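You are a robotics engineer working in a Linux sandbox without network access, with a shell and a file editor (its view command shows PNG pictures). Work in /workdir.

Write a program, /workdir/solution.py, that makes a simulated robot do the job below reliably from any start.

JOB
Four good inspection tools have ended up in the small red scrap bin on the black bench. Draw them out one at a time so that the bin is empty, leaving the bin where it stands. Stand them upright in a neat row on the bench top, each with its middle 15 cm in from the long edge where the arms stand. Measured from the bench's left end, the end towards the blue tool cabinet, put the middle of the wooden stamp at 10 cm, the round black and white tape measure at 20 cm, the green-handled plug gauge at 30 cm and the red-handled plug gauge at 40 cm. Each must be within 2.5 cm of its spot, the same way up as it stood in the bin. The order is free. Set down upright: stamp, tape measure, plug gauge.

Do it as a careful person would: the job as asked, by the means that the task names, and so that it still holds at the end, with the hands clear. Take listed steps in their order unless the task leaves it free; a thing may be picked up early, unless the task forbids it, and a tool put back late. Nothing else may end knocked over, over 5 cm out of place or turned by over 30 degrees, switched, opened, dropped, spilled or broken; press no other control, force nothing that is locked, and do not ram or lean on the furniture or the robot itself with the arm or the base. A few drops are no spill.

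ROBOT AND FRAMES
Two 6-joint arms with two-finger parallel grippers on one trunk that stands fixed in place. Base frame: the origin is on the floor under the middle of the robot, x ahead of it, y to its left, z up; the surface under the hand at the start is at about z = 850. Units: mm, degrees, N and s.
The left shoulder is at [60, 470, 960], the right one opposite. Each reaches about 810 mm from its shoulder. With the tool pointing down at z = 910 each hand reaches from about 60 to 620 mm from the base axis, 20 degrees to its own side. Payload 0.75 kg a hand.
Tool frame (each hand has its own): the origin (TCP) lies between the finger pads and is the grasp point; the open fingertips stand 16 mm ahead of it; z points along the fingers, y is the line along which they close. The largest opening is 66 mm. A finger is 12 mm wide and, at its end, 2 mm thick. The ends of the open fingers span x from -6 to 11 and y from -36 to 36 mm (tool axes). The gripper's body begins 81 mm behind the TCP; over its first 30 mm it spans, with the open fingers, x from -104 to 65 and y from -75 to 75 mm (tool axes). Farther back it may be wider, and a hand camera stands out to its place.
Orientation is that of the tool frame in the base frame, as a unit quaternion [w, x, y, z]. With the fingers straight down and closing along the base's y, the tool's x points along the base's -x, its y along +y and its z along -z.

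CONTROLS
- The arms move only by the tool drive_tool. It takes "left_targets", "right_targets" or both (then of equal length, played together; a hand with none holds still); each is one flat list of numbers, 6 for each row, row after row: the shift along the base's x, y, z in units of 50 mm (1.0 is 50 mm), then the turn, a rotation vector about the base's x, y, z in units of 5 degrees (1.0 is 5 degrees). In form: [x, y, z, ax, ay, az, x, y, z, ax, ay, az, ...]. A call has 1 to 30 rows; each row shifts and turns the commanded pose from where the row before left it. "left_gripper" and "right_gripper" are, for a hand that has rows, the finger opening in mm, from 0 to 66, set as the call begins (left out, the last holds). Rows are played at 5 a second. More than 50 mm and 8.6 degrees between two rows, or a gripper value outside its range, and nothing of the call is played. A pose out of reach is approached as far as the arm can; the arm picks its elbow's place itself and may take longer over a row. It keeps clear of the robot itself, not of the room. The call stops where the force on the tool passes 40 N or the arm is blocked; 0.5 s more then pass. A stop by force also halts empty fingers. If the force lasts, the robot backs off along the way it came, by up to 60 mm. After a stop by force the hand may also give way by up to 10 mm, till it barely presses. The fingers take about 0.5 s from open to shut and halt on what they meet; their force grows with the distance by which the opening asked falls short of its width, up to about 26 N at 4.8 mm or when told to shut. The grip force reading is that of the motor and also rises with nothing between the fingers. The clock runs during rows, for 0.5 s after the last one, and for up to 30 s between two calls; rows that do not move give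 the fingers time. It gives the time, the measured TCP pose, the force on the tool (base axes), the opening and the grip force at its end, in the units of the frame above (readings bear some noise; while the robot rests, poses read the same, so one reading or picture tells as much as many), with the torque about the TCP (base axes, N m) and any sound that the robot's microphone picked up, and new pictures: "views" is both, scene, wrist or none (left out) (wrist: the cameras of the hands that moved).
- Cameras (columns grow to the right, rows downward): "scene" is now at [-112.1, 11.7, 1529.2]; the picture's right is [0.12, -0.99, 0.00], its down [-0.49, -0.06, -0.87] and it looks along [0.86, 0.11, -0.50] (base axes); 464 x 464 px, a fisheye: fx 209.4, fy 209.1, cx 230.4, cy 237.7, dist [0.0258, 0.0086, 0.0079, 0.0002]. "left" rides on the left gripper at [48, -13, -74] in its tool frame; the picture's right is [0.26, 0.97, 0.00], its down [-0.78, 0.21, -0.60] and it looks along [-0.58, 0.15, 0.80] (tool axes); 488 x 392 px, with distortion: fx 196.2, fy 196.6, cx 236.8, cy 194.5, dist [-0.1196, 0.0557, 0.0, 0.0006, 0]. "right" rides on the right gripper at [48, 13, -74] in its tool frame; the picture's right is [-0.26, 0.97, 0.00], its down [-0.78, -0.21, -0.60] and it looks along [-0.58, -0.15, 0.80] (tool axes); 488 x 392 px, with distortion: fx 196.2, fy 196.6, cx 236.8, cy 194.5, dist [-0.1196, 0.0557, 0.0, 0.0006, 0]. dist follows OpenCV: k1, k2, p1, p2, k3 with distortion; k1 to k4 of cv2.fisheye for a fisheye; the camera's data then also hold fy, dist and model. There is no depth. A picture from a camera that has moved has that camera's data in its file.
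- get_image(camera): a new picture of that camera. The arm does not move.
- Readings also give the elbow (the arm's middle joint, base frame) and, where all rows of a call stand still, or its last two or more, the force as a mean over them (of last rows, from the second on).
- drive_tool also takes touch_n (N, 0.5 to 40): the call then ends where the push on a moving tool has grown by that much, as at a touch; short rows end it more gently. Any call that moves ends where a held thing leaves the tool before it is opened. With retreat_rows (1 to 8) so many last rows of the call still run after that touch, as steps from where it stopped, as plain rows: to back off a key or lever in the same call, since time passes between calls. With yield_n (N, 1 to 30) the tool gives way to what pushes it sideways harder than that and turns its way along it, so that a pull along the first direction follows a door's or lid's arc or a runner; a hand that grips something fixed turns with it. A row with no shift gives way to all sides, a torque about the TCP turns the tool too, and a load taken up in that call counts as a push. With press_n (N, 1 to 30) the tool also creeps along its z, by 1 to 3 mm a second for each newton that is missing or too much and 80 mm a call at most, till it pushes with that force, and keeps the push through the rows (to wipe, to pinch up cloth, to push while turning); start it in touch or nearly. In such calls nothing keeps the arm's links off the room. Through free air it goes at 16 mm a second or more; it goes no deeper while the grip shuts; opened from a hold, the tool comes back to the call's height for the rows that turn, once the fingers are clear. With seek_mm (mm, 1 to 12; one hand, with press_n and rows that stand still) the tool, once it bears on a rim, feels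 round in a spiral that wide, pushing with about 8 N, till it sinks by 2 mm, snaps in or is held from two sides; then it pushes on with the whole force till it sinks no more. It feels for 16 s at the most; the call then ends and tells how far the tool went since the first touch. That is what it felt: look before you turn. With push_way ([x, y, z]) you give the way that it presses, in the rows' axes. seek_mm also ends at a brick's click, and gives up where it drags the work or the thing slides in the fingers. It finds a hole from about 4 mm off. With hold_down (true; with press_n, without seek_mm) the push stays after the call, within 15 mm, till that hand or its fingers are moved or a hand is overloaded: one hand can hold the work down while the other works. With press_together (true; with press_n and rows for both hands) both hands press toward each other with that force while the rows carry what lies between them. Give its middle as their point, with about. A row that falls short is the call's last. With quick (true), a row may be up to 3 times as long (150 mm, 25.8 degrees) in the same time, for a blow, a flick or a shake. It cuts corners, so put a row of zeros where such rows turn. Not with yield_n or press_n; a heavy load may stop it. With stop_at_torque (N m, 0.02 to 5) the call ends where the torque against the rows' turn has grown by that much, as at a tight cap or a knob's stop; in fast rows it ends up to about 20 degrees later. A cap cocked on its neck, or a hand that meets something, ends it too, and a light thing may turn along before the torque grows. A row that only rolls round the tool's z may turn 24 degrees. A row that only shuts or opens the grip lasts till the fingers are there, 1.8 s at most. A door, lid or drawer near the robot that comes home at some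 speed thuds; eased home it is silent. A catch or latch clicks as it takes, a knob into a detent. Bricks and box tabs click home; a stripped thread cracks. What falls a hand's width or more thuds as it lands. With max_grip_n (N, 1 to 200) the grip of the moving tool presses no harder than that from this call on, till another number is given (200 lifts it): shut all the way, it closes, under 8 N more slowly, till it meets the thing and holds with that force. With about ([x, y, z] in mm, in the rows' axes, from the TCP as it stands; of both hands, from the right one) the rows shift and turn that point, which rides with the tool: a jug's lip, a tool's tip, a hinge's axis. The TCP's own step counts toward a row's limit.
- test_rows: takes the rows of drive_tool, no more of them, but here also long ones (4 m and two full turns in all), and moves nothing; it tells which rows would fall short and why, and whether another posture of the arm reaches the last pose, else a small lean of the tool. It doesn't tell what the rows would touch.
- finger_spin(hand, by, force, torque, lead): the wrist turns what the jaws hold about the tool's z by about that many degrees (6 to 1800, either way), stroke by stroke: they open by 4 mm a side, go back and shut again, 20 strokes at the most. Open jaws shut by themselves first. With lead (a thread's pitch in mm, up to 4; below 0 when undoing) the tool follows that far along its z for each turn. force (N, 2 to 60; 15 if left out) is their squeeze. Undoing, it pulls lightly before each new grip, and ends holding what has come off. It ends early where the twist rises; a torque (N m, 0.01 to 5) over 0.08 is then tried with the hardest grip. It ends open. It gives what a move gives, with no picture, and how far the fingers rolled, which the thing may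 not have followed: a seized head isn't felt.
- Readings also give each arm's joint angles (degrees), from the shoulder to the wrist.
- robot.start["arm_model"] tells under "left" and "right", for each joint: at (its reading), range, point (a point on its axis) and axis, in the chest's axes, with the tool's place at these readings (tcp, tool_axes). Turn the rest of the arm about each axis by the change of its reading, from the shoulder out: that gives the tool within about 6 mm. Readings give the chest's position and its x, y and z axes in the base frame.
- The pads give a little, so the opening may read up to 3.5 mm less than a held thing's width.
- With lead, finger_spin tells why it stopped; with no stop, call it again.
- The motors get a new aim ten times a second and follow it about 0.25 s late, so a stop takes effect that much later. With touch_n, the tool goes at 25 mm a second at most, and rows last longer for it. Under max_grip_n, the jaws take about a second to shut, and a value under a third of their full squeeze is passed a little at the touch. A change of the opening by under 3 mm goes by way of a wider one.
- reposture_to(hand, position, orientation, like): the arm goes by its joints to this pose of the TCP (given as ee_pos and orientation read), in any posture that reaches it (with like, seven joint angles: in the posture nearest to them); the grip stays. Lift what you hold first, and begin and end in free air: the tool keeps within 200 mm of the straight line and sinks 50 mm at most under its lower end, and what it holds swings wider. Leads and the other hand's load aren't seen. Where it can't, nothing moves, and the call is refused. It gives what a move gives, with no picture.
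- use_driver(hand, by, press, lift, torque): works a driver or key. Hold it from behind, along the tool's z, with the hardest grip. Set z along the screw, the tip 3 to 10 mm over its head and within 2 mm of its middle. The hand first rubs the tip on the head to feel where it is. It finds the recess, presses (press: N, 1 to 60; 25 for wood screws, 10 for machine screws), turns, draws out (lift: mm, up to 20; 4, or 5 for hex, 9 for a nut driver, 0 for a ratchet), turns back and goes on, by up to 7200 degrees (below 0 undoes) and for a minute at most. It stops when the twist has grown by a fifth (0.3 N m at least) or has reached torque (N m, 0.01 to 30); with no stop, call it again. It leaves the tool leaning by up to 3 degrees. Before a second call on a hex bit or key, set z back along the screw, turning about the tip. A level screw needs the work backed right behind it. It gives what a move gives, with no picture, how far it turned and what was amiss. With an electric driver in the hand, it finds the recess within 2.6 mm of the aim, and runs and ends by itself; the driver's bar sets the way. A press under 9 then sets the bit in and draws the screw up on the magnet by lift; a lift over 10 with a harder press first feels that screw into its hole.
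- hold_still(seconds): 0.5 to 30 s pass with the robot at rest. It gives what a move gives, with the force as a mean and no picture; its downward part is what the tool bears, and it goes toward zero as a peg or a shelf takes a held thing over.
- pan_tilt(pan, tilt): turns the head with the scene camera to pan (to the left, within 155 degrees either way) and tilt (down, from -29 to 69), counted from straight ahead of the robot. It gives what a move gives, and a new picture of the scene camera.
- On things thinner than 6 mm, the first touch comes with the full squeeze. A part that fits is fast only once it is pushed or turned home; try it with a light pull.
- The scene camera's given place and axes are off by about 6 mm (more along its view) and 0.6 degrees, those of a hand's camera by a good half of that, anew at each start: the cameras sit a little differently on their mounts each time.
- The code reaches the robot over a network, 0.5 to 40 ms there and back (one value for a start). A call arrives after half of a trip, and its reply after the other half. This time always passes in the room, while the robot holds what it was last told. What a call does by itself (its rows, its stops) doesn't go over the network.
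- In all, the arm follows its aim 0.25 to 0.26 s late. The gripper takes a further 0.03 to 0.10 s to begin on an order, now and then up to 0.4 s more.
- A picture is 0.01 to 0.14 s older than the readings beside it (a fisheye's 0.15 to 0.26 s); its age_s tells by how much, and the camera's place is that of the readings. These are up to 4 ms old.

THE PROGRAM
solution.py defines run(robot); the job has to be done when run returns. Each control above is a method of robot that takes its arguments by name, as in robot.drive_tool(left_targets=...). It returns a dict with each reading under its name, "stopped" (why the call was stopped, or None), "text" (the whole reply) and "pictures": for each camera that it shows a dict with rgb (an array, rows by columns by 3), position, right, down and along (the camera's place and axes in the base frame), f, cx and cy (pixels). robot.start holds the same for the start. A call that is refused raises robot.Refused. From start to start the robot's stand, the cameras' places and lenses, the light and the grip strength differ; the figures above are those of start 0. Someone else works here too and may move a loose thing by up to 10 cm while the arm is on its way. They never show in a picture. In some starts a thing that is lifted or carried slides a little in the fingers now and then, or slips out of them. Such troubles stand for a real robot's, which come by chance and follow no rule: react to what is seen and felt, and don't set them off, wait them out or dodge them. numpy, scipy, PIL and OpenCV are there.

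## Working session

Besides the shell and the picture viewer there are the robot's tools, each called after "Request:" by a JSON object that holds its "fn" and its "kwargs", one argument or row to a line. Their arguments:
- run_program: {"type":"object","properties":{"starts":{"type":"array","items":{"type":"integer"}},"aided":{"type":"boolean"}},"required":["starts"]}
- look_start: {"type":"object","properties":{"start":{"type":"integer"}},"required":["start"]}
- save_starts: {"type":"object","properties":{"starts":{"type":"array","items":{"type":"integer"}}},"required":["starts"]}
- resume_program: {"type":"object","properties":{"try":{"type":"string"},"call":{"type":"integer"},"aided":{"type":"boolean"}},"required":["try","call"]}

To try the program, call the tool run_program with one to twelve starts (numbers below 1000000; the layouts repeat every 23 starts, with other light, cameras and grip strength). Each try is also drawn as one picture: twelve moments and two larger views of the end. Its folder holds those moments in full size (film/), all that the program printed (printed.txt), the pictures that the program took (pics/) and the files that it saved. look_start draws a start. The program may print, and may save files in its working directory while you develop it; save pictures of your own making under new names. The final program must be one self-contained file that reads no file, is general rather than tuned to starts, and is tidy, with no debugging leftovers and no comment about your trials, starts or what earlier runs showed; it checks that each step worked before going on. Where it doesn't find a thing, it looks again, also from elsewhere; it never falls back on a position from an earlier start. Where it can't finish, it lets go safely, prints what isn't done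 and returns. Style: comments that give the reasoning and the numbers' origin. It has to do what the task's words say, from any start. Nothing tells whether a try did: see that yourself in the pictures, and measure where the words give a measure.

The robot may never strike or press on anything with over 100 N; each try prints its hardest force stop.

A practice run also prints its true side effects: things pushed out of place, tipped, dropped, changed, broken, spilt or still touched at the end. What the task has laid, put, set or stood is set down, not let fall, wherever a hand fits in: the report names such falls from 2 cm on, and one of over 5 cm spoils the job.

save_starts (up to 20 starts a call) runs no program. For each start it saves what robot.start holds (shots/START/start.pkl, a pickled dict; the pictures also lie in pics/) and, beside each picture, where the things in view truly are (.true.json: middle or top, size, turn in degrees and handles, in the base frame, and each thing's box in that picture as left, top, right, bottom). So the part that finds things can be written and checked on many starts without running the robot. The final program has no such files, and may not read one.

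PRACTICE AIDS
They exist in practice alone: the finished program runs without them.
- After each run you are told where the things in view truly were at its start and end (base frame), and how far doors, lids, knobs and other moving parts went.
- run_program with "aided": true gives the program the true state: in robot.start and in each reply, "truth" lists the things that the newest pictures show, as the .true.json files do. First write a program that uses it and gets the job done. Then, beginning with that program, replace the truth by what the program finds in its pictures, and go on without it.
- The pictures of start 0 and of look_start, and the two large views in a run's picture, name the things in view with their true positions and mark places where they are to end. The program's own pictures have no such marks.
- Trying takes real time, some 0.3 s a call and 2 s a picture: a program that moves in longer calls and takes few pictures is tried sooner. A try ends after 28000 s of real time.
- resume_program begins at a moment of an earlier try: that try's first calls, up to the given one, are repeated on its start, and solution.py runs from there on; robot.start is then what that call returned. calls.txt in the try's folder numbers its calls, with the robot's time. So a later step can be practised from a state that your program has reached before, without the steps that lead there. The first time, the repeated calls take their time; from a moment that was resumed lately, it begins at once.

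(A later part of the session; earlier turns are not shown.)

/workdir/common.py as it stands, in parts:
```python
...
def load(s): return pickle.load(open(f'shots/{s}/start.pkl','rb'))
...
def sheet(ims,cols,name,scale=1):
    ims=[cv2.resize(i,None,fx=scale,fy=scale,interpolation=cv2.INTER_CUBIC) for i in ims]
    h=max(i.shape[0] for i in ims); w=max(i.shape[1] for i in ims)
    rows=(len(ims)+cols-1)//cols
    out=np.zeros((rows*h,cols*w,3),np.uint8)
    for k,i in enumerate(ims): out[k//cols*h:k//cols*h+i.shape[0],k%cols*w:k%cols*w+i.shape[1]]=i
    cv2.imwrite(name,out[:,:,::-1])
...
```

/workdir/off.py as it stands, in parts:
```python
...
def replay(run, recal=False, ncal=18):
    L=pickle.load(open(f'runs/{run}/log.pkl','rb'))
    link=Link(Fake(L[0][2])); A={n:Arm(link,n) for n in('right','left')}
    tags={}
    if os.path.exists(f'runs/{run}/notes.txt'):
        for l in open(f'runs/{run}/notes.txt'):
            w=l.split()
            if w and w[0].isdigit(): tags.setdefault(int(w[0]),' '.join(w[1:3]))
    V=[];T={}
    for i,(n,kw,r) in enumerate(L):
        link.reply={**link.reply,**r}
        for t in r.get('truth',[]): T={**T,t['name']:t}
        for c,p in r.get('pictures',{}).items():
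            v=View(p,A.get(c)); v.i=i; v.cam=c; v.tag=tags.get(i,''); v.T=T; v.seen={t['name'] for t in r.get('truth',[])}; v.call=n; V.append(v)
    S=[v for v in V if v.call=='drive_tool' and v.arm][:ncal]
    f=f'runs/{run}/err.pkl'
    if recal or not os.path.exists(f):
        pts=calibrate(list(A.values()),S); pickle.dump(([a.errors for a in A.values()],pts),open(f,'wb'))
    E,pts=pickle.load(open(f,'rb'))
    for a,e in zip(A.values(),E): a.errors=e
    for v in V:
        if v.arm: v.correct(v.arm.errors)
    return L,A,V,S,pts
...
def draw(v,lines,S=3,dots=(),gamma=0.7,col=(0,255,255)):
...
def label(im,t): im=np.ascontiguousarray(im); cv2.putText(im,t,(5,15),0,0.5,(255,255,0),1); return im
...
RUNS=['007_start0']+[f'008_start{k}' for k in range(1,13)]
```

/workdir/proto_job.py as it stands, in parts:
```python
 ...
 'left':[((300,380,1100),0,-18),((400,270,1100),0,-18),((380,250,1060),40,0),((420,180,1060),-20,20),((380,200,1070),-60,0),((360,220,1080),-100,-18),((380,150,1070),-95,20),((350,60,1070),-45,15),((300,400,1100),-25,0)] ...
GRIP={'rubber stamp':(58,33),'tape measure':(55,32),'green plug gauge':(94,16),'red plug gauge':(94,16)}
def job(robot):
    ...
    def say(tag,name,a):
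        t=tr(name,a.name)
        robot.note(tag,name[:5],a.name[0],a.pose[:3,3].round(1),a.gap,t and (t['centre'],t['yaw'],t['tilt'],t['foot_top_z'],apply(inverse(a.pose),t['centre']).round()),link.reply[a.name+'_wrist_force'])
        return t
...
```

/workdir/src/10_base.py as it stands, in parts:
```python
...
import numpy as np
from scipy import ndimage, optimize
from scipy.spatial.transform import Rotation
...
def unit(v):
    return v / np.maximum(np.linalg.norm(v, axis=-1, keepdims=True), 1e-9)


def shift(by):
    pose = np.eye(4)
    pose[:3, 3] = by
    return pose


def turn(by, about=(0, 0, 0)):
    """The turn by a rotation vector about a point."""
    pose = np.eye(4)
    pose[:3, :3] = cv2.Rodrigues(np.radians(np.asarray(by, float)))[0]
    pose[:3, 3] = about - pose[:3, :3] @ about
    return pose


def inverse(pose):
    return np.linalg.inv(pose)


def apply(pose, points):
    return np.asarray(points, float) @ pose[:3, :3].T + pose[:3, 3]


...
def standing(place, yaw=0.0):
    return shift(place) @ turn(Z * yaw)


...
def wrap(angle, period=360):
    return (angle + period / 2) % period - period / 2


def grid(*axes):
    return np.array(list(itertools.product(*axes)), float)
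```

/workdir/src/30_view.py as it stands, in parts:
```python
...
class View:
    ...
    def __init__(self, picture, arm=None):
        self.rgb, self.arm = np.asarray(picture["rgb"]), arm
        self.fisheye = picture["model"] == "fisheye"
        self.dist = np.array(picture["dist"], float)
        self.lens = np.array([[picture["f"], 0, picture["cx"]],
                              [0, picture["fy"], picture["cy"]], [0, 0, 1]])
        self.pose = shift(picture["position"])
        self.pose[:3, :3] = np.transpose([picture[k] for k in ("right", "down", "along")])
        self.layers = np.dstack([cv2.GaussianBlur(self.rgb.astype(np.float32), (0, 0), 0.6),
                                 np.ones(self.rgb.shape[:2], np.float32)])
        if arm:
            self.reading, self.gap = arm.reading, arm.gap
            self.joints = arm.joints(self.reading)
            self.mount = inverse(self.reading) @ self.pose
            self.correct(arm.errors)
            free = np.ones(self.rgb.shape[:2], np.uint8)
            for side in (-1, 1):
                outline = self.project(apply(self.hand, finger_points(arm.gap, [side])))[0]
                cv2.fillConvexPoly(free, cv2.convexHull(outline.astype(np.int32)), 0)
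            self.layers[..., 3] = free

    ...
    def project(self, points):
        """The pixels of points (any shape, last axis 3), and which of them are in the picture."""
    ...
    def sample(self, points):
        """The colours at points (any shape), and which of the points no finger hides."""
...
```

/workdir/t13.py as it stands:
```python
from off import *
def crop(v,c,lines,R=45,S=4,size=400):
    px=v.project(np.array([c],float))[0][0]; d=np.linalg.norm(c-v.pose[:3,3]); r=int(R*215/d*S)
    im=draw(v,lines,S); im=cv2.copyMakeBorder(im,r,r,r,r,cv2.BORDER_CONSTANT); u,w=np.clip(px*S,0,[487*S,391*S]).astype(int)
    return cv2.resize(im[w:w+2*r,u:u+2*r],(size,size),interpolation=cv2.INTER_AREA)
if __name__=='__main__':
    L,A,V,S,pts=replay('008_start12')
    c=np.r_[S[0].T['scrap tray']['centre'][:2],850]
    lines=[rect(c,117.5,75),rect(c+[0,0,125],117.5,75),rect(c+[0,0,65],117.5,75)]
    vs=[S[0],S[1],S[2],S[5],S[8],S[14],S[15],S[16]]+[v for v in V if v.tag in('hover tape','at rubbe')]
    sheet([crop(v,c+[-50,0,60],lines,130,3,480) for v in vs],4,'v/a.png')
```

View /workdir/v/a.png

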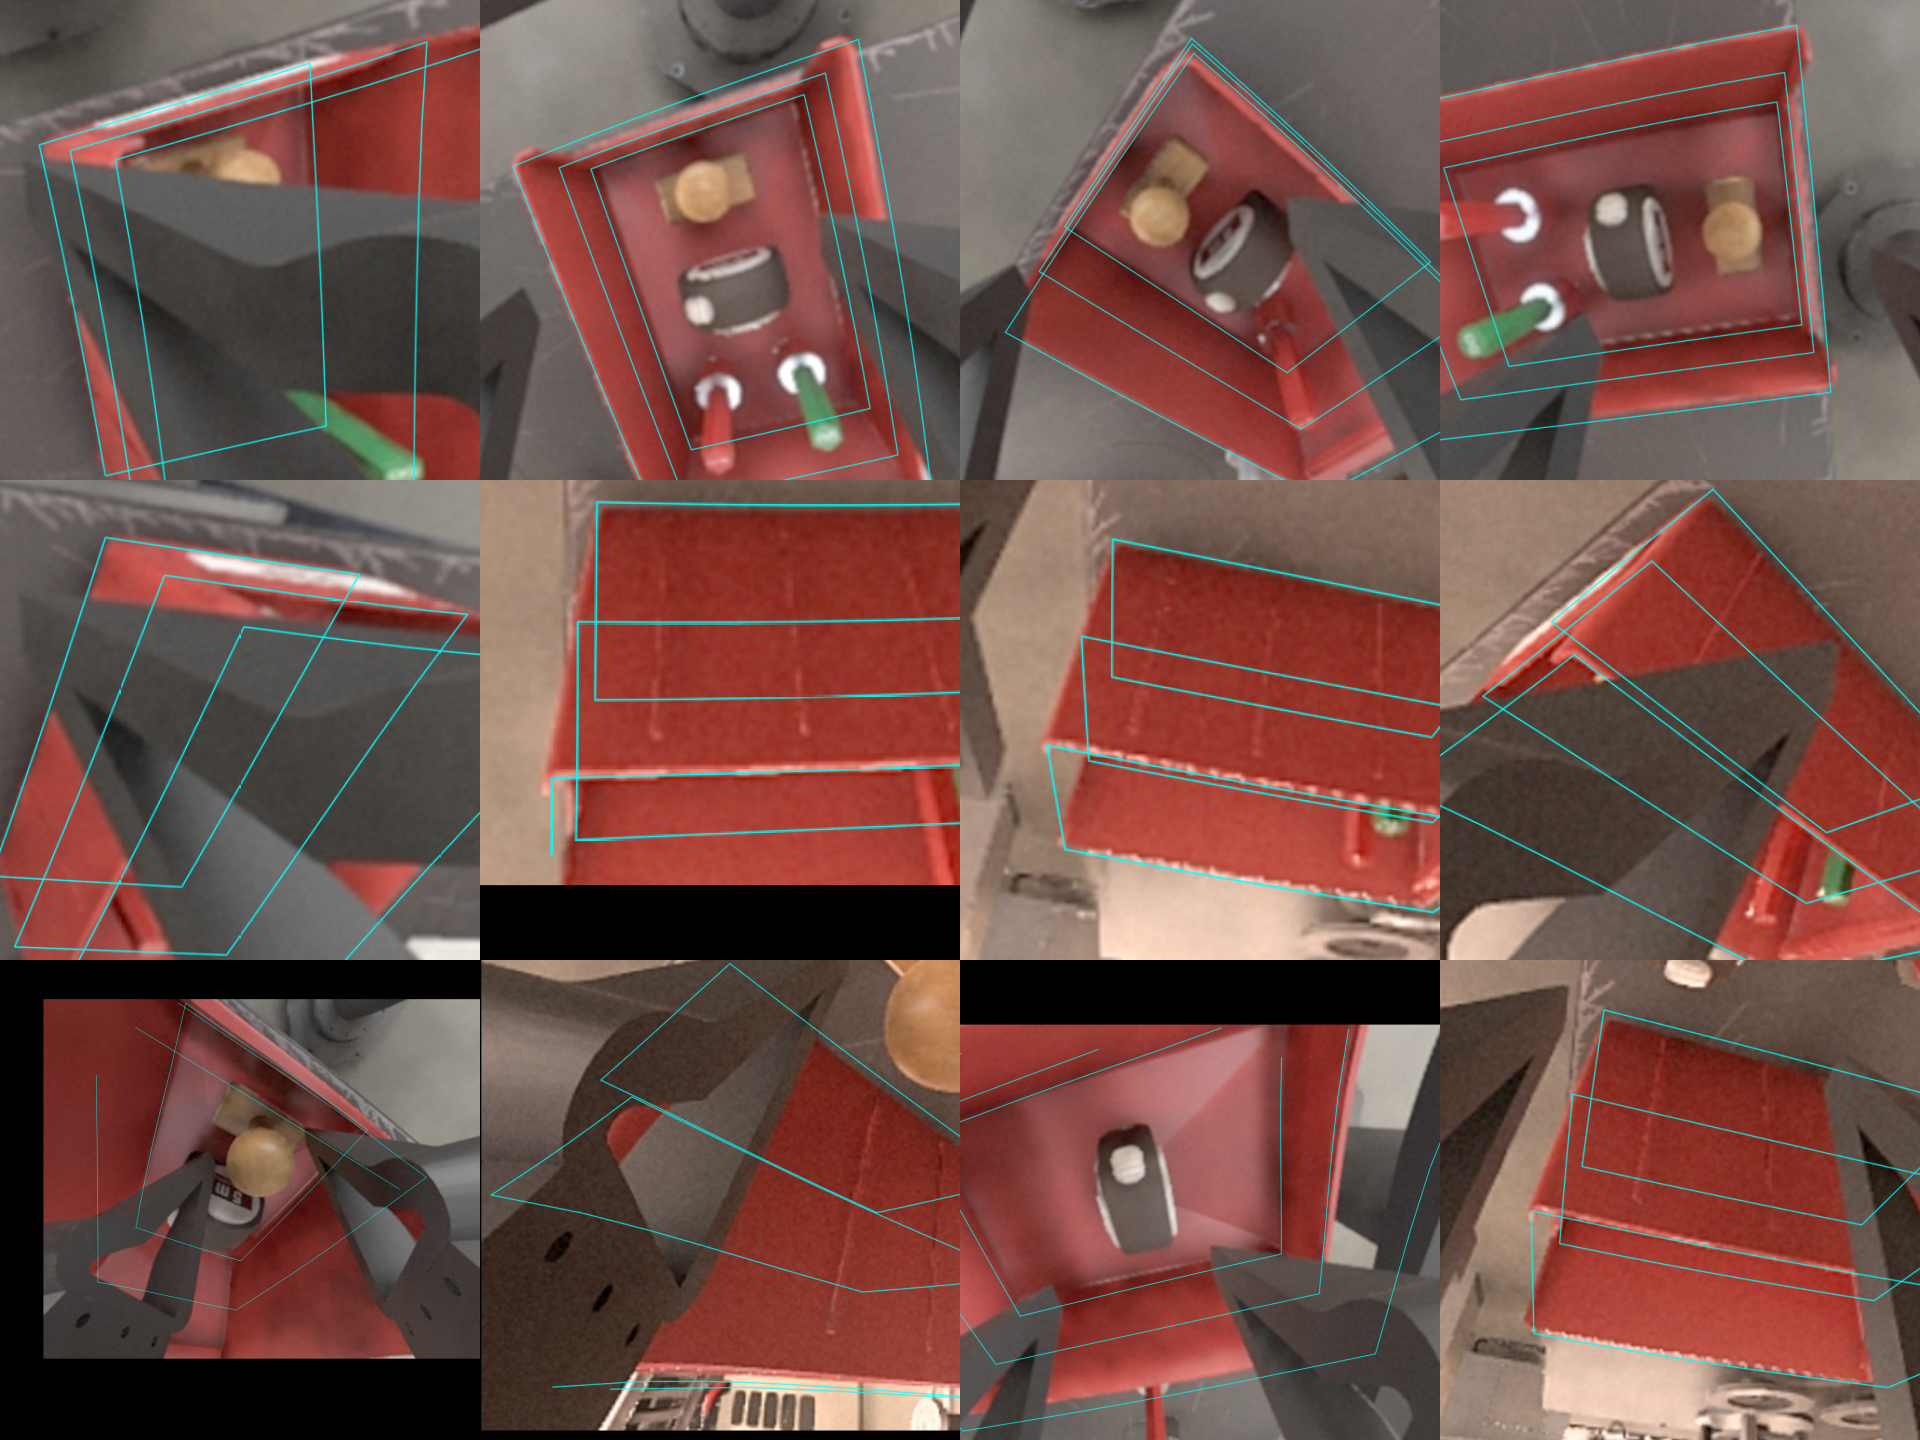

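```bash
cd /workdir && python3 - <<'E'
s=open('src/30_view.py').read()
s=s.replace('''        self.layers = np.dstack([cv2.GaussianBlur(self.rgb.astype(np.float32), (0, 0), 0.6),
                                 np.ones(self.rgb.shape[:2], np.float32)])
''','''        smooth = cv2.GaussianBlur(np.float32(self.rgb), (0, 0), 0.6)
        # Fingers, bench and floor are grey and fill much of any picture: they give the colour cast.
        grey = smooth[(smooth.min(axis=2) > 0.5 * smooth.max(axis=2) + 5) & (smooth.max(axis=2) < 240)]
        cast = np.median(grey / grey.mean(axis=1, keepdims=True), axis=0)
        self.layers = np.dstack([smooth / cast, np.ones(self.rgb.shape[:2], np.float32)])
''')
open('src/30_view.py','w').write(s)
E
cat > t14.py <<'E'
from off import *
from t13 import crop
ims=[]
for run in ('008_start7','008_start8'):
    L,A,V,S,pts=replay(run)
    for name,k in(('tape measure','tape'),):
        vs=[S[2],S[7]]+[v for v in V if v.tag in('hover '+k,'at '+k,'clear '+k,'up '+k,'hover rubbe') and name in v.seen and not (v.tag=='hover rubbe' and v.cam=='left')]
        for v in vs:
            v.rgb=np.clip(v.layers[...,:3],0,255).astype(np.uint8)
            ims.append(label(crop(v,np.array(v.T[name]['centre']),[],55,3,300),v.tag+v.cam))
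sheet(ims,5,'v/a.png')
E
python3 t14.py
```

```text
(no output)
```

View /workdir/v/a.png

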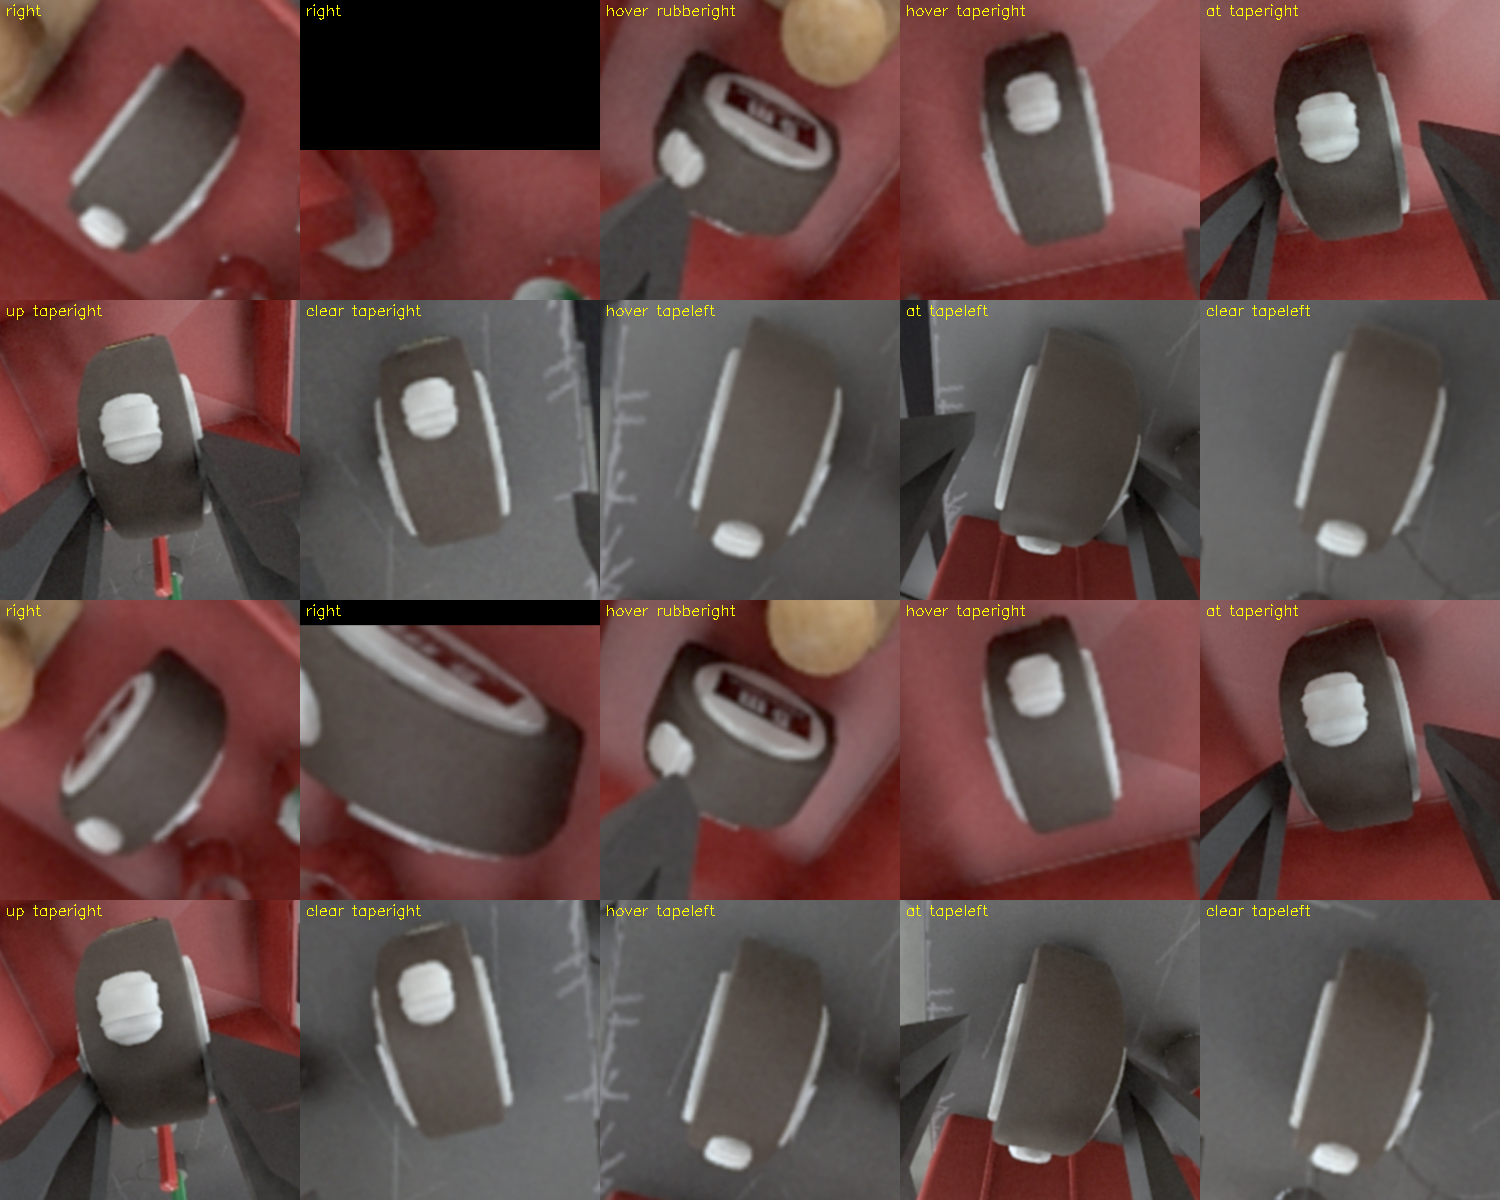

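```bash
cd /workdir && sed -i 's/^from scipy import ndimage, optimize/from scipy.spatial import ConvexHull/' src/10_base.py && cat > src/40_see.py <<'E'
# ---------------------------------------------------------------------------------------------
# Finding things. A thing is a few convex parts of known colour; it is where their outlines,
# drawn into the pictures, have that colour inside and another one outside.
# ---------------------------------------------------------------------------------------------

# A colour: hue, how far the hue may be off, then the ranges of saturation and of brightness.
RED = (0, 14, 0.4, 2, 25, 999)
GREEN = (140, 40, 0.25, 2, 20, 999)
WOOD = (32, 15, 0.3, 2, 25, 999)
WHITE = (0, 999, -1, 0.33, 80, 999)
BLACK = (0, 999, -1, 0.45, -99, 100)


def box(low, high):
    return grid(*zip(low, high))


def lathe(*rings, sides=16):
    """Corners of a round part about z, from pairs of a radius and a height."""
    angles = np.arange(sides) * 2 * np.pi / sides
    return np.array([[r * np.cos(a), r * np.sin(a), z] for r, z in rings for a in angles])


def likeness(rgb, colours):
    """How well each pixel has its colour, from 0 to 1."""
    hue, saturation, value = cv2.cvtColor(rgb[None], cv2.COLOR_RGB2HSV)[0].T
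    middle, spread, palest, purest, darkest, brightest = colours.T
    margins = [(spread - abs(wrap(hue - middle))) / 8, (saturation - palest) / 0.2,
               (purest - saturation) / 0.2, (value - darkest) / 40, (brightest - value) / 40]
    return np.clip(np.min(margins, axis=0) + 0.5, 0, 1)


class Shape:
    def __init__(self, *parts, piece=6.0):
        """parts: pairs of corners and a colour. Their edges are cut into pieces."""
        pieces = []
        for corners, colour in parts:
            hull = ConvexHull(corners)
            for face, k in np.argwhere(hull.neighbors > np.arange(hull.nsimplex)[:, None]):
                planes = hull.equations[[face, hull.neighbors[face, k]]]
                a, b = corners[np.delete(hull.simplices[face], k)]
                count = int(np.linalg.norm(b - a) / piece) + 1
                if planes[0, :3] @ planes[1, :3] < 0.999:
                    pieces += [(middle, (b - a) / count, middle - corners.mean(axis=0), planes, colour)
                               for middle in np.linspace(a, b, 2 * count + 1)[1::2]]
        self.middles, self.runs, self.outward, self.planes, self.colours = map(np.array, zip(*pieces))

    def outline(self, view, poses, slack):
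        """For each pose, how much of the outline (mm) the view bears out and how much it sees."""
        eyes = np.einsum("nij,ni->nj", poses[:, :3, :3], view.pose[:3, 3] - poses[:, :3, 3])
        faced = [eyes @ side[:, :3].T > -side[:, 3] for side in self.planes.swapaxes(0, 1)]
        pose, piece = np.nonzero(faced[0] != faced[1])
        sight = eyes[pose] - self.middles[piece]
        across = np.cross(self.runs[piece], unit(sight))
        length = np.linalg.norm(across, axis=1)
        probe = slack + 1.3 * np.linalg.norm(sight, axis=1) / view.lens[0, 0]  # edges blur by 1.3 px
        probe *= np.sign(np.sum(across * self.outward[piece], axis=1))
        points = self.middles[piece] + np.multiply.outer([-1, 1], unit(across) * probe[:, None])
        points = np.einsum("nij,snj->sni", poses[pose, :3, :3], points) + poses[pose, :3, 3]
        (inside, outside), free = view.sample(points)
        contrast = np.linalg.norm(np.sqrt(inside) - np.sqrt(outside), axis=1)
        borne = likeness(inside, self.colours[piece]) * contrast ** 2 / (contrast ** 2 + 2 + contrast)
        length *= free.all(axis=0)
        return [np.bincount(pose, share, len(poses)) for share in (borne * length, length)]

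    def rate(self, views, poses, slack=0.0):
        batches = np.array_split(poses, len(poses) // 1500 + 1)
        borne, seen = sum(np.hstack([self.outline(view, batch, slack) for batch in batches])
                          for view in views)
        return borne, borne / (seen + 1e-9)

    def fit(self, views, seeds, freedoms, step):
        """The pose that fits best, and the share of its outline that is borne out. seeds: poses
        to begin from, step mm apart. freedoms: rows of a shift and a turn (base axes) that each
        move the outline by about 1 mm. The best poses are shaken, less and less, round by round."""
        chance = np.random.default_rng(0)
        poses = np.array(seeds)
        for spread, keep in zip(np.geomspace(0.6 * step, 0.3, 10), (20, 12, 8, 6, 4, 3, 2, 2, 1, 1)):
            best = poses[np.argsort(-self.rate(views, poses, spread)[0])[:keep]]
            poses = best[np.arange(50 * len(freedoms) + 10 * keep) % len(best)]
            motion = chance.normal(0, spread, (len(poses), len(freedoms))) @ freedoms
            motion[:len(best)] = 0
            poses[:, :3, 3] += motion[:, :3]
            poses[:, :3, :3] = Rotation.from_rotvec(motion[:, 3:], True).as_matrix() @ poses[:, :3, :3]
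        borne, share = self.rate(views, poses)
        return poses[borne.argmax()], share[borne.argmax()]


E
cat > t15.py <<'E'
# refine shape dimensions
from off import *
from scipy import optimize
ON_EDGE=turn(Y*90)
def tape(p):
    R,cz,cy,hw,b0,b1,bh,r,dz,dy,dw,ba,br,bw,bl=p
    body=np.vstack([apply(shift([0,cy,cz])@ON_EDGE,lathe((R,-hw),(R,hw))),box([-hw,b0,0],[hw,b1,bh])])
    discs=[(apply(shift([0,dy,dz])@ON_EDGE,lathe((r,s*hw),(r,s*dw))),WHITE) for s in(-1,1)]
    but=apply(shift([0,cy,cz])@turn(X*ba),box([-bw,-bl,br-4],[bw,bl,br]))
    return Shape((body,BLACK),*discs,(but,WHITE))
def stamp(p):
    a,b,z0,z1,r,cz=p
    return Shape((box([-a,-b,z0],[a,b,z1]),WOOD),(lathe(*[(r*np.cos(t),cz+r*np.sin(t)) for t in np.radians(np.arange(-75,80,30))],sides=12),WOOD))
def gauge(p,c=GREEN):
    r0,r1,z0,z1,R,zr=p
    return Shape((apply(turn(Z*30),lathe((r0,z0),(r1,z1),sides=6)),c),(lathe((R,zr-1),(R,zr)),WHITE))
FLAT=np.array([[1,0,0,0,0,0],[0,1,0,0,0,0],[0,0,0,0,0,2.]])
def tpose(t): return standing([*t['centre'][:2],t['foot_top_z'][0]],t['yaw']+90)
if __name__=='__main__':
    name,mk,p={'t':('tape measure',tape,[33,33,0,13,-33,33,12,24,33,0,16,35,37,7,8]),'s':('rubber stamp',stamp,[16,31,3,18,16.5,61.5]),'g':('green plug gauge',gauge,[9,9,32,115,15,30])}[sys.argv[1]]
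    p=np.array(p,float); sets=[]
    for run in RUNS[1:9]:
        L,A,V,S,pts=replay(run)
        vs=[v for v in V if v.cam=='right' and v.i>0 and (v in S[1:8] or (v.tag[:2] in('ho','at') and v.T[name]['centre']==S[0].T[name]['centre']))]
        sets.append([vs,tpose(S[0].T[name])])
    for it in range(3):
        sh=mk(p)
        for s in sets: s[1],q=sh.fit(s[0],[s[1]],FLAT,6 if it==0 else 2); print(s[1][:2,3],round(q,2),end=' ')
        def f(p): sh=mk(p); return -np.mean([sh.rate(vs,T[None])[0][0]/len(vs) for vs,T in sets])
        for k in range(len(p)):
            c=[p+np.eye(len(p))[k]*d for d in(0,-4,-2,-1,-.5,.5,1,2,4)]; p=c[np.argmin([f(x) for x in c])]
        print('\n',p,f(p))
E
(python3 t15.py t > /tmp/a.txt 2>&1 & (python3 t15.py s;python3 t15.py g) > /tmp/b.txt 2>&1; wait); cat /tmp/a.txt /tmp/b.txt
```

```text
[ 317.5 -172.5] 0.31 [ 381.6 -164.6] 0.36 [ 424.4 -170.1] 0.35 [ 322.7 -171. ] 0.35 [ 380.1 -167.9] 0.33 [ 422.1 -169.8] 0.34 [ 319.6 -173.1] 0.34 [ 365.8 -178.2] 0.28 Traceback (most recent call last):
  File "/workdir/t15.py", line 31, in <module>
    c=[p+np.eye(len(p))[k]*d for d in(0,-4,-2,-1,-.5,.5,1,2,4)]; p=c[np.argmin([f(x) for x in c])]
                                                                                ~^^^
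  File "/workdir/t15.py", line 29, in f
    def f(p): sh=mk(p); return -np.mean([sh.rate(vs,T[None])[0][0]/len(vs) for vs,T in sets])
                 ~~^^^
  File "/workdir/t15.py", line 10, in tape
    return Shape((body,BLACK),*discs,(but,WHITE))
  File "src/40_see.py", line 38, in __init__
    hull = ConvexHull(corners)
  File "scipy/spatial/_qhull.pyx", line 2492, in scipy.spatial._qhull.ConvexHull.__init__
  File "scipy/spatial/_qhull.pyx", line 356, in scipy.spatial._qhull._Qhull.__init__
scipy.spatial._qhull.QhullError: QH6154 Qhull precision error: Initial simplex is flat (facet 1 is coplanar with the interior point)

While executing:  | qhull i Qt
Options selected for Qhull 2020.2.r 2020/08/31:
  run-id 1635164299  incidence  Qtriangulate  _pre-merge  _zero-centrum
  _max-width 52  Error-roundoff 7.9e-14  _one-merge 5.5e-13
  _near-inside 2.8e-12  Visible-distance 1.6e-13  U-max-coplanar 1.6e-13
  Width-outside 3.2e-13  _wide-facet 9.5e-13  _maxoutside 6.3e-13

The input to qhull appears to be less than 3 dimensional, or a
computation has overflowed.

Qhull could not construct a clearly convex simplex from points:
- p11(v4):   -14   -24    42
- p10(v3):   -14   -18    50
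- p0(v2):   -14   0.5     6
- p6(v1):   -14    19    50

The center point is coplanar with a facet, or a vertex is coplanar
with a neighboring facet.  The maximum round off error for
computing distances is 7.9e-14.  The center point, facets and distances
to the center point are as follows:

center point      -14   -5.505    37.18

facet p10 p0 p6 distance= -1.2e-15
facet p11 p0 p6 distance= -1.2e-15
facet p11 p10 p6 distance= -1.1e-15
facet p11 p10 p0 distance= -2.4e-15

These points either have a maximum or minimum x-coordinate, or
they maximize the determinant for k coordinates.  Trial points
are first selected from points that maximize a coordinate.

The min and max coordinates for each dimension are:
  0:       -14  -2.225e-308  difference=   14
  1:     -25.5      26.5  difference=   52
  2:         6        58  difference=   52

If the input should be full dimensional, you have several options that
may determine an initial simplex:
  - use 'QJ'  to joggle the input and make it full dimensional
  - use 'QbB' to scale the points to the unit cube
  - use 'QR0' to randomly rotate the input for different maximum points
  - use 'Qs'  to search all points for the initial simplex
  - use 'En'  to specify a maximum roundoff error less than 7.9e-14.
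  - trace execution with 'T3' to see the determinant for each point.

If the input is lower dimensional:
  - use 'QJ' to joggle the input and make it full dimensional
  - use 'Qbk:0Bk:0' to delete coordinate k from the input.  You should
    pick the coordinate with the least range.  The hull will have the
    correct topology.
  - determine the flat containing the points, rotate the points
    into a coordinate plane, and delete the other coordinates.
  - add one or more points to make the input full dimensional.

[ 251.6 -171.2] 0.35 [ 314.  -165.2] 0.49 [ 360.5 -169.6] 0.43 [ 256.2 -170.4] 0.42 [ 313.6 -167.7] 0.49 [ 357.5 -168.3] 0.45 [ 254.  -171.1] 0.4 [ 302.1 -175.2] 0.38 
 [14.  30.   7.  17.5 17.  60.5] -70.7662904104498
[ 254.3 -171.3] 0.48 [ 314.8 -165.1] 0.58 [ 360.1 -169.5] 0.56 [ 258.  -170.6] 0.5 [ 313.1 -167.7] 0.58 [ 358.  -168.7] 0.58 [ 255.6 -171.6] 0.54 [ 302.8 -175.5] 0.5 
 [14.  30.  11.  16.5 17.  60.5] -74.53158854336768
[ 253.9 -171.3] 0.5 [ 314.8 -165.1] 0.59 [ 360.1 -169.5] 0.57 [ 257.2 -170.6] 0.53 [ 313.2 -167.6] 0.59 [ 357.9 -168.6] 0.59 [ 255.5 -171.5] 0.54 [ 302.7 -175.1] 0.51 
 [14. 30. 13. 16. 17. 61.] -75.3056396505439
[ 389.3 -142.5] 0.4 [ 450.  -133.6] 0.4 [ 495.9 -138.2] 0.43 [ 392.4 -139.2] 0.33 [ 450.5 -134.4] 0.39 [ 493.8 -137.7] 0.46 [ 391.5 -141.4] 0.32 [ 439.9 -146.5] 0.44 
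 [  8.    8.5  31.  111.   15.5  32. ] -92.37236237459419
[ 389.5 -141.5] 0.45 [ 450.3 -132.7] 0.46 [ 495.5 -137.9] 0.54 [ 392.3 -139.3] 0.41 [ 450.4 -134.4] 0.44 [ 493.1 -137.5] 0.56 [ 391.7 -141.1] 0.36 [ 439.  -146.8] 0.51 
 [  8.    8.5  33.  112.   15.5  32.5] -98.3356037285867
[ 389.4 -141.5] 0.46 [ 449.9 -132.9] 0.48 [ 495.3 -138. ] 0.53 [ 392.4 -139.3] 0.41 [ 450.1 -134.4] 0.46 [ 492.9 -137.6] 0.56 [ 391.5 -141.2] 0.37 [ 438.8 -147. ] 0.52 
 [  8.    8.5  33.5 112.5  15.5  33. ] -98.85272260948311
```

```bash
cd /workdir && sed -i 's/lathe((r,s\*hw),(r,s\*dw))/lathe((r,s*(dw-2.5)),(r,s*dw))/' t15.py && python3 t15.py t 2>&1 | grep -A0 '^ \[' ; cat >> off.py <<'E'
def outline_lines(sh,v,T):
    eye=apply(inverse(T),v.pose[:3,3]); f=sh.planes[:,:,:3]@eye+sh.planes[:,:,3]>0; k=f[:,0]!=f[:,1]
    return [apply(T,[m-r/2,m+r/2]) for m,r in zip(sh.middles[k],sh.runs[k])]
def crop(v,c,lines,R=45,S=4,size=400):
    c=np.array(c,float); px=v.project(np.array([c]))[0][0]; d=np.linalg.norm(c-v.pose[:3,3]); r=int(R*215/d*S)
    im=draw(v,lines,S); im=cv2.copyMakeBorder(im,r,r,r,r,cv2.BORDER_CONSTANT); u,w=np.clip(px*S,0,[487*S,391*S]).astype(int)
    return cv2.resize(im[w:w+2*r,u:u+2*r],(size,size),interpolation=cv2.INTER_AREA)
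def tpose(t): return standing([*t['centre'][:2],t['foot_top_z'][0]],t['yaw']+90)
E
```

```text
 [ 35.   34.    0.   14.  -37.   29.   11.   26.   29.    0.5  18.   36.   37.    7.5   8. ] -119.47426083619126
--
 [ 35.   33.    0.   14.  -37.   30.   15.   30.   33.    0.   19.   37.   37.    7.5   8. ] -149.50622960843458
--
 [ 35.   33.    0.   14.  -37.   26.   15.   29.5  33.5   0.5  19.   37.5  36.5   7.5   8. ] -151.57618030003653
```

```bash
cd /workdir && sed -i 's/^WHITE = .*/WHITE = (0, 999, -1, 0.33, 110, 999)/' src/40_see.py && python3 t15.py t 2>&1 | grep -A0 '^ \[' ; cat > t16.py <<'E'
from t15 import *
ims=[]
L,A,V,S,pts=replay('008_start7')
for name,sh,k in(('tape measure',tape([34,33,0,13.5,-36,30,12,25,33,0,16,37,37,7.5,8]),'tape'),('rubber stamp',stamp([15,30,3,18,17,61]),'rubbe'),('green plug gauge',gauge([8.5,8.7,34,113,15,32]),'green')):
    vs=[v for v in V if v.cam=='right' and v.i>0 and (v in S[1:8] or (v.tag[:2] in('ho','at') and v.T[name]['centre']==S[0].T[name]['centre']))]
    T,q=sh.fit(vs,[tpose(S[0].T[name])],FLAT,6)
    vs.sort(key=lambda v:-sh.outline(v,T[None],0)[1][0]/np.linalg.norm(v.pose[:3,3]-T[:3,3]))
    for v in vs[:5]: ims.append(crop(v,apply(T,[0,0,60 if k=='green' else 35]),outline_lines(sh,v,T),50,5,380))
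sheet(ims,5,'v/a.png')
for run in RUNS[1:]:
    L=pickle.load(open(f'runs/{run}/log.pkl','rb'))
    print(run,[[int(np.median(r['pictures'][c]['rgb'][330:360,30:70].max(2))) for n,k,r in L if c in r.get('pictures',{})][::6] for c in('left','right')])
E
python3 t16.py
```

```text
 [ 37.   33.   -0.5  14.  -34.   29.   12.   24.5  29.    0.   18.   34.5  37.    7.    7.5] -95.79484049225476
--
 [ 36.   33.    0.   14.  -35.   25.   12.   28.5  33.    4.   19.   35.5  37.    7.    7.5] -130.70509136448482
--
 [ 35.5  33.    0.5  14.  -36.   21.   16.   28.5  33.5   2.   19.5  36.5  37.    7.5   7.5] -135.84263873018318
008_start1 [[160, 90, 51, 60, 73, 33, 74], [71, 79, 50, 59, 62, 45, 70, 53, 46]]
008_start2 [[44, 32, 82, 50, 62, 71, 97], [32, 46, 41, 55, 57, 32, 84, 35, 46]]
008_start3 [[31, 24, 35, 64, 59, 22, 25], [25, 42, 51, 45, 46, 44, 56, 40, 42]]
008_start4 [[43, 35, 61, 40, 52, 35, 89], [35, 37, 39, 72, 61, 36, 111, 36, 53]]
008_start5 [[37, 36, 47, 55, 59, 46, 53], [35, 52, 71, 50, 64, 46, 81, 45, 45]]
008_start6 [[43, 39, 37, 44, 74, 35, 81], [32, 57, 66, 65, 71, 57, 101, 43, 52]]
008_start7 [[35, 22, 28, 39, 41, 21, 43], [27, 49, 47, 46, 48, 41, 71, 38, 40]]
008_start8 [[41, 27, 36, 61, 61, 24, 32], [58, 121, 39, 42, 42, 39, 46, 39, 42]]
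008_start9 [[35, 23, 27, 48, 50, 23, 31], [25, 48, 53, 43, 52, 40, 65, 41, 34]]
008_start10 [[51, 32, 43, 59, 76, 53, 68], [46, 72, 57, 76, 85, 61, 110, 61, 72]]
008_start11 [[43, 32, 35, 53, 57, 37, 42], [194, 195, 178, 58, 62, 196, 40, 145, 52]]
008_start12 [[55, 38, 69, 54, 60, 37, 102], [29, 40, 36, 54, 61, 40, 99, 37, 45]]
```

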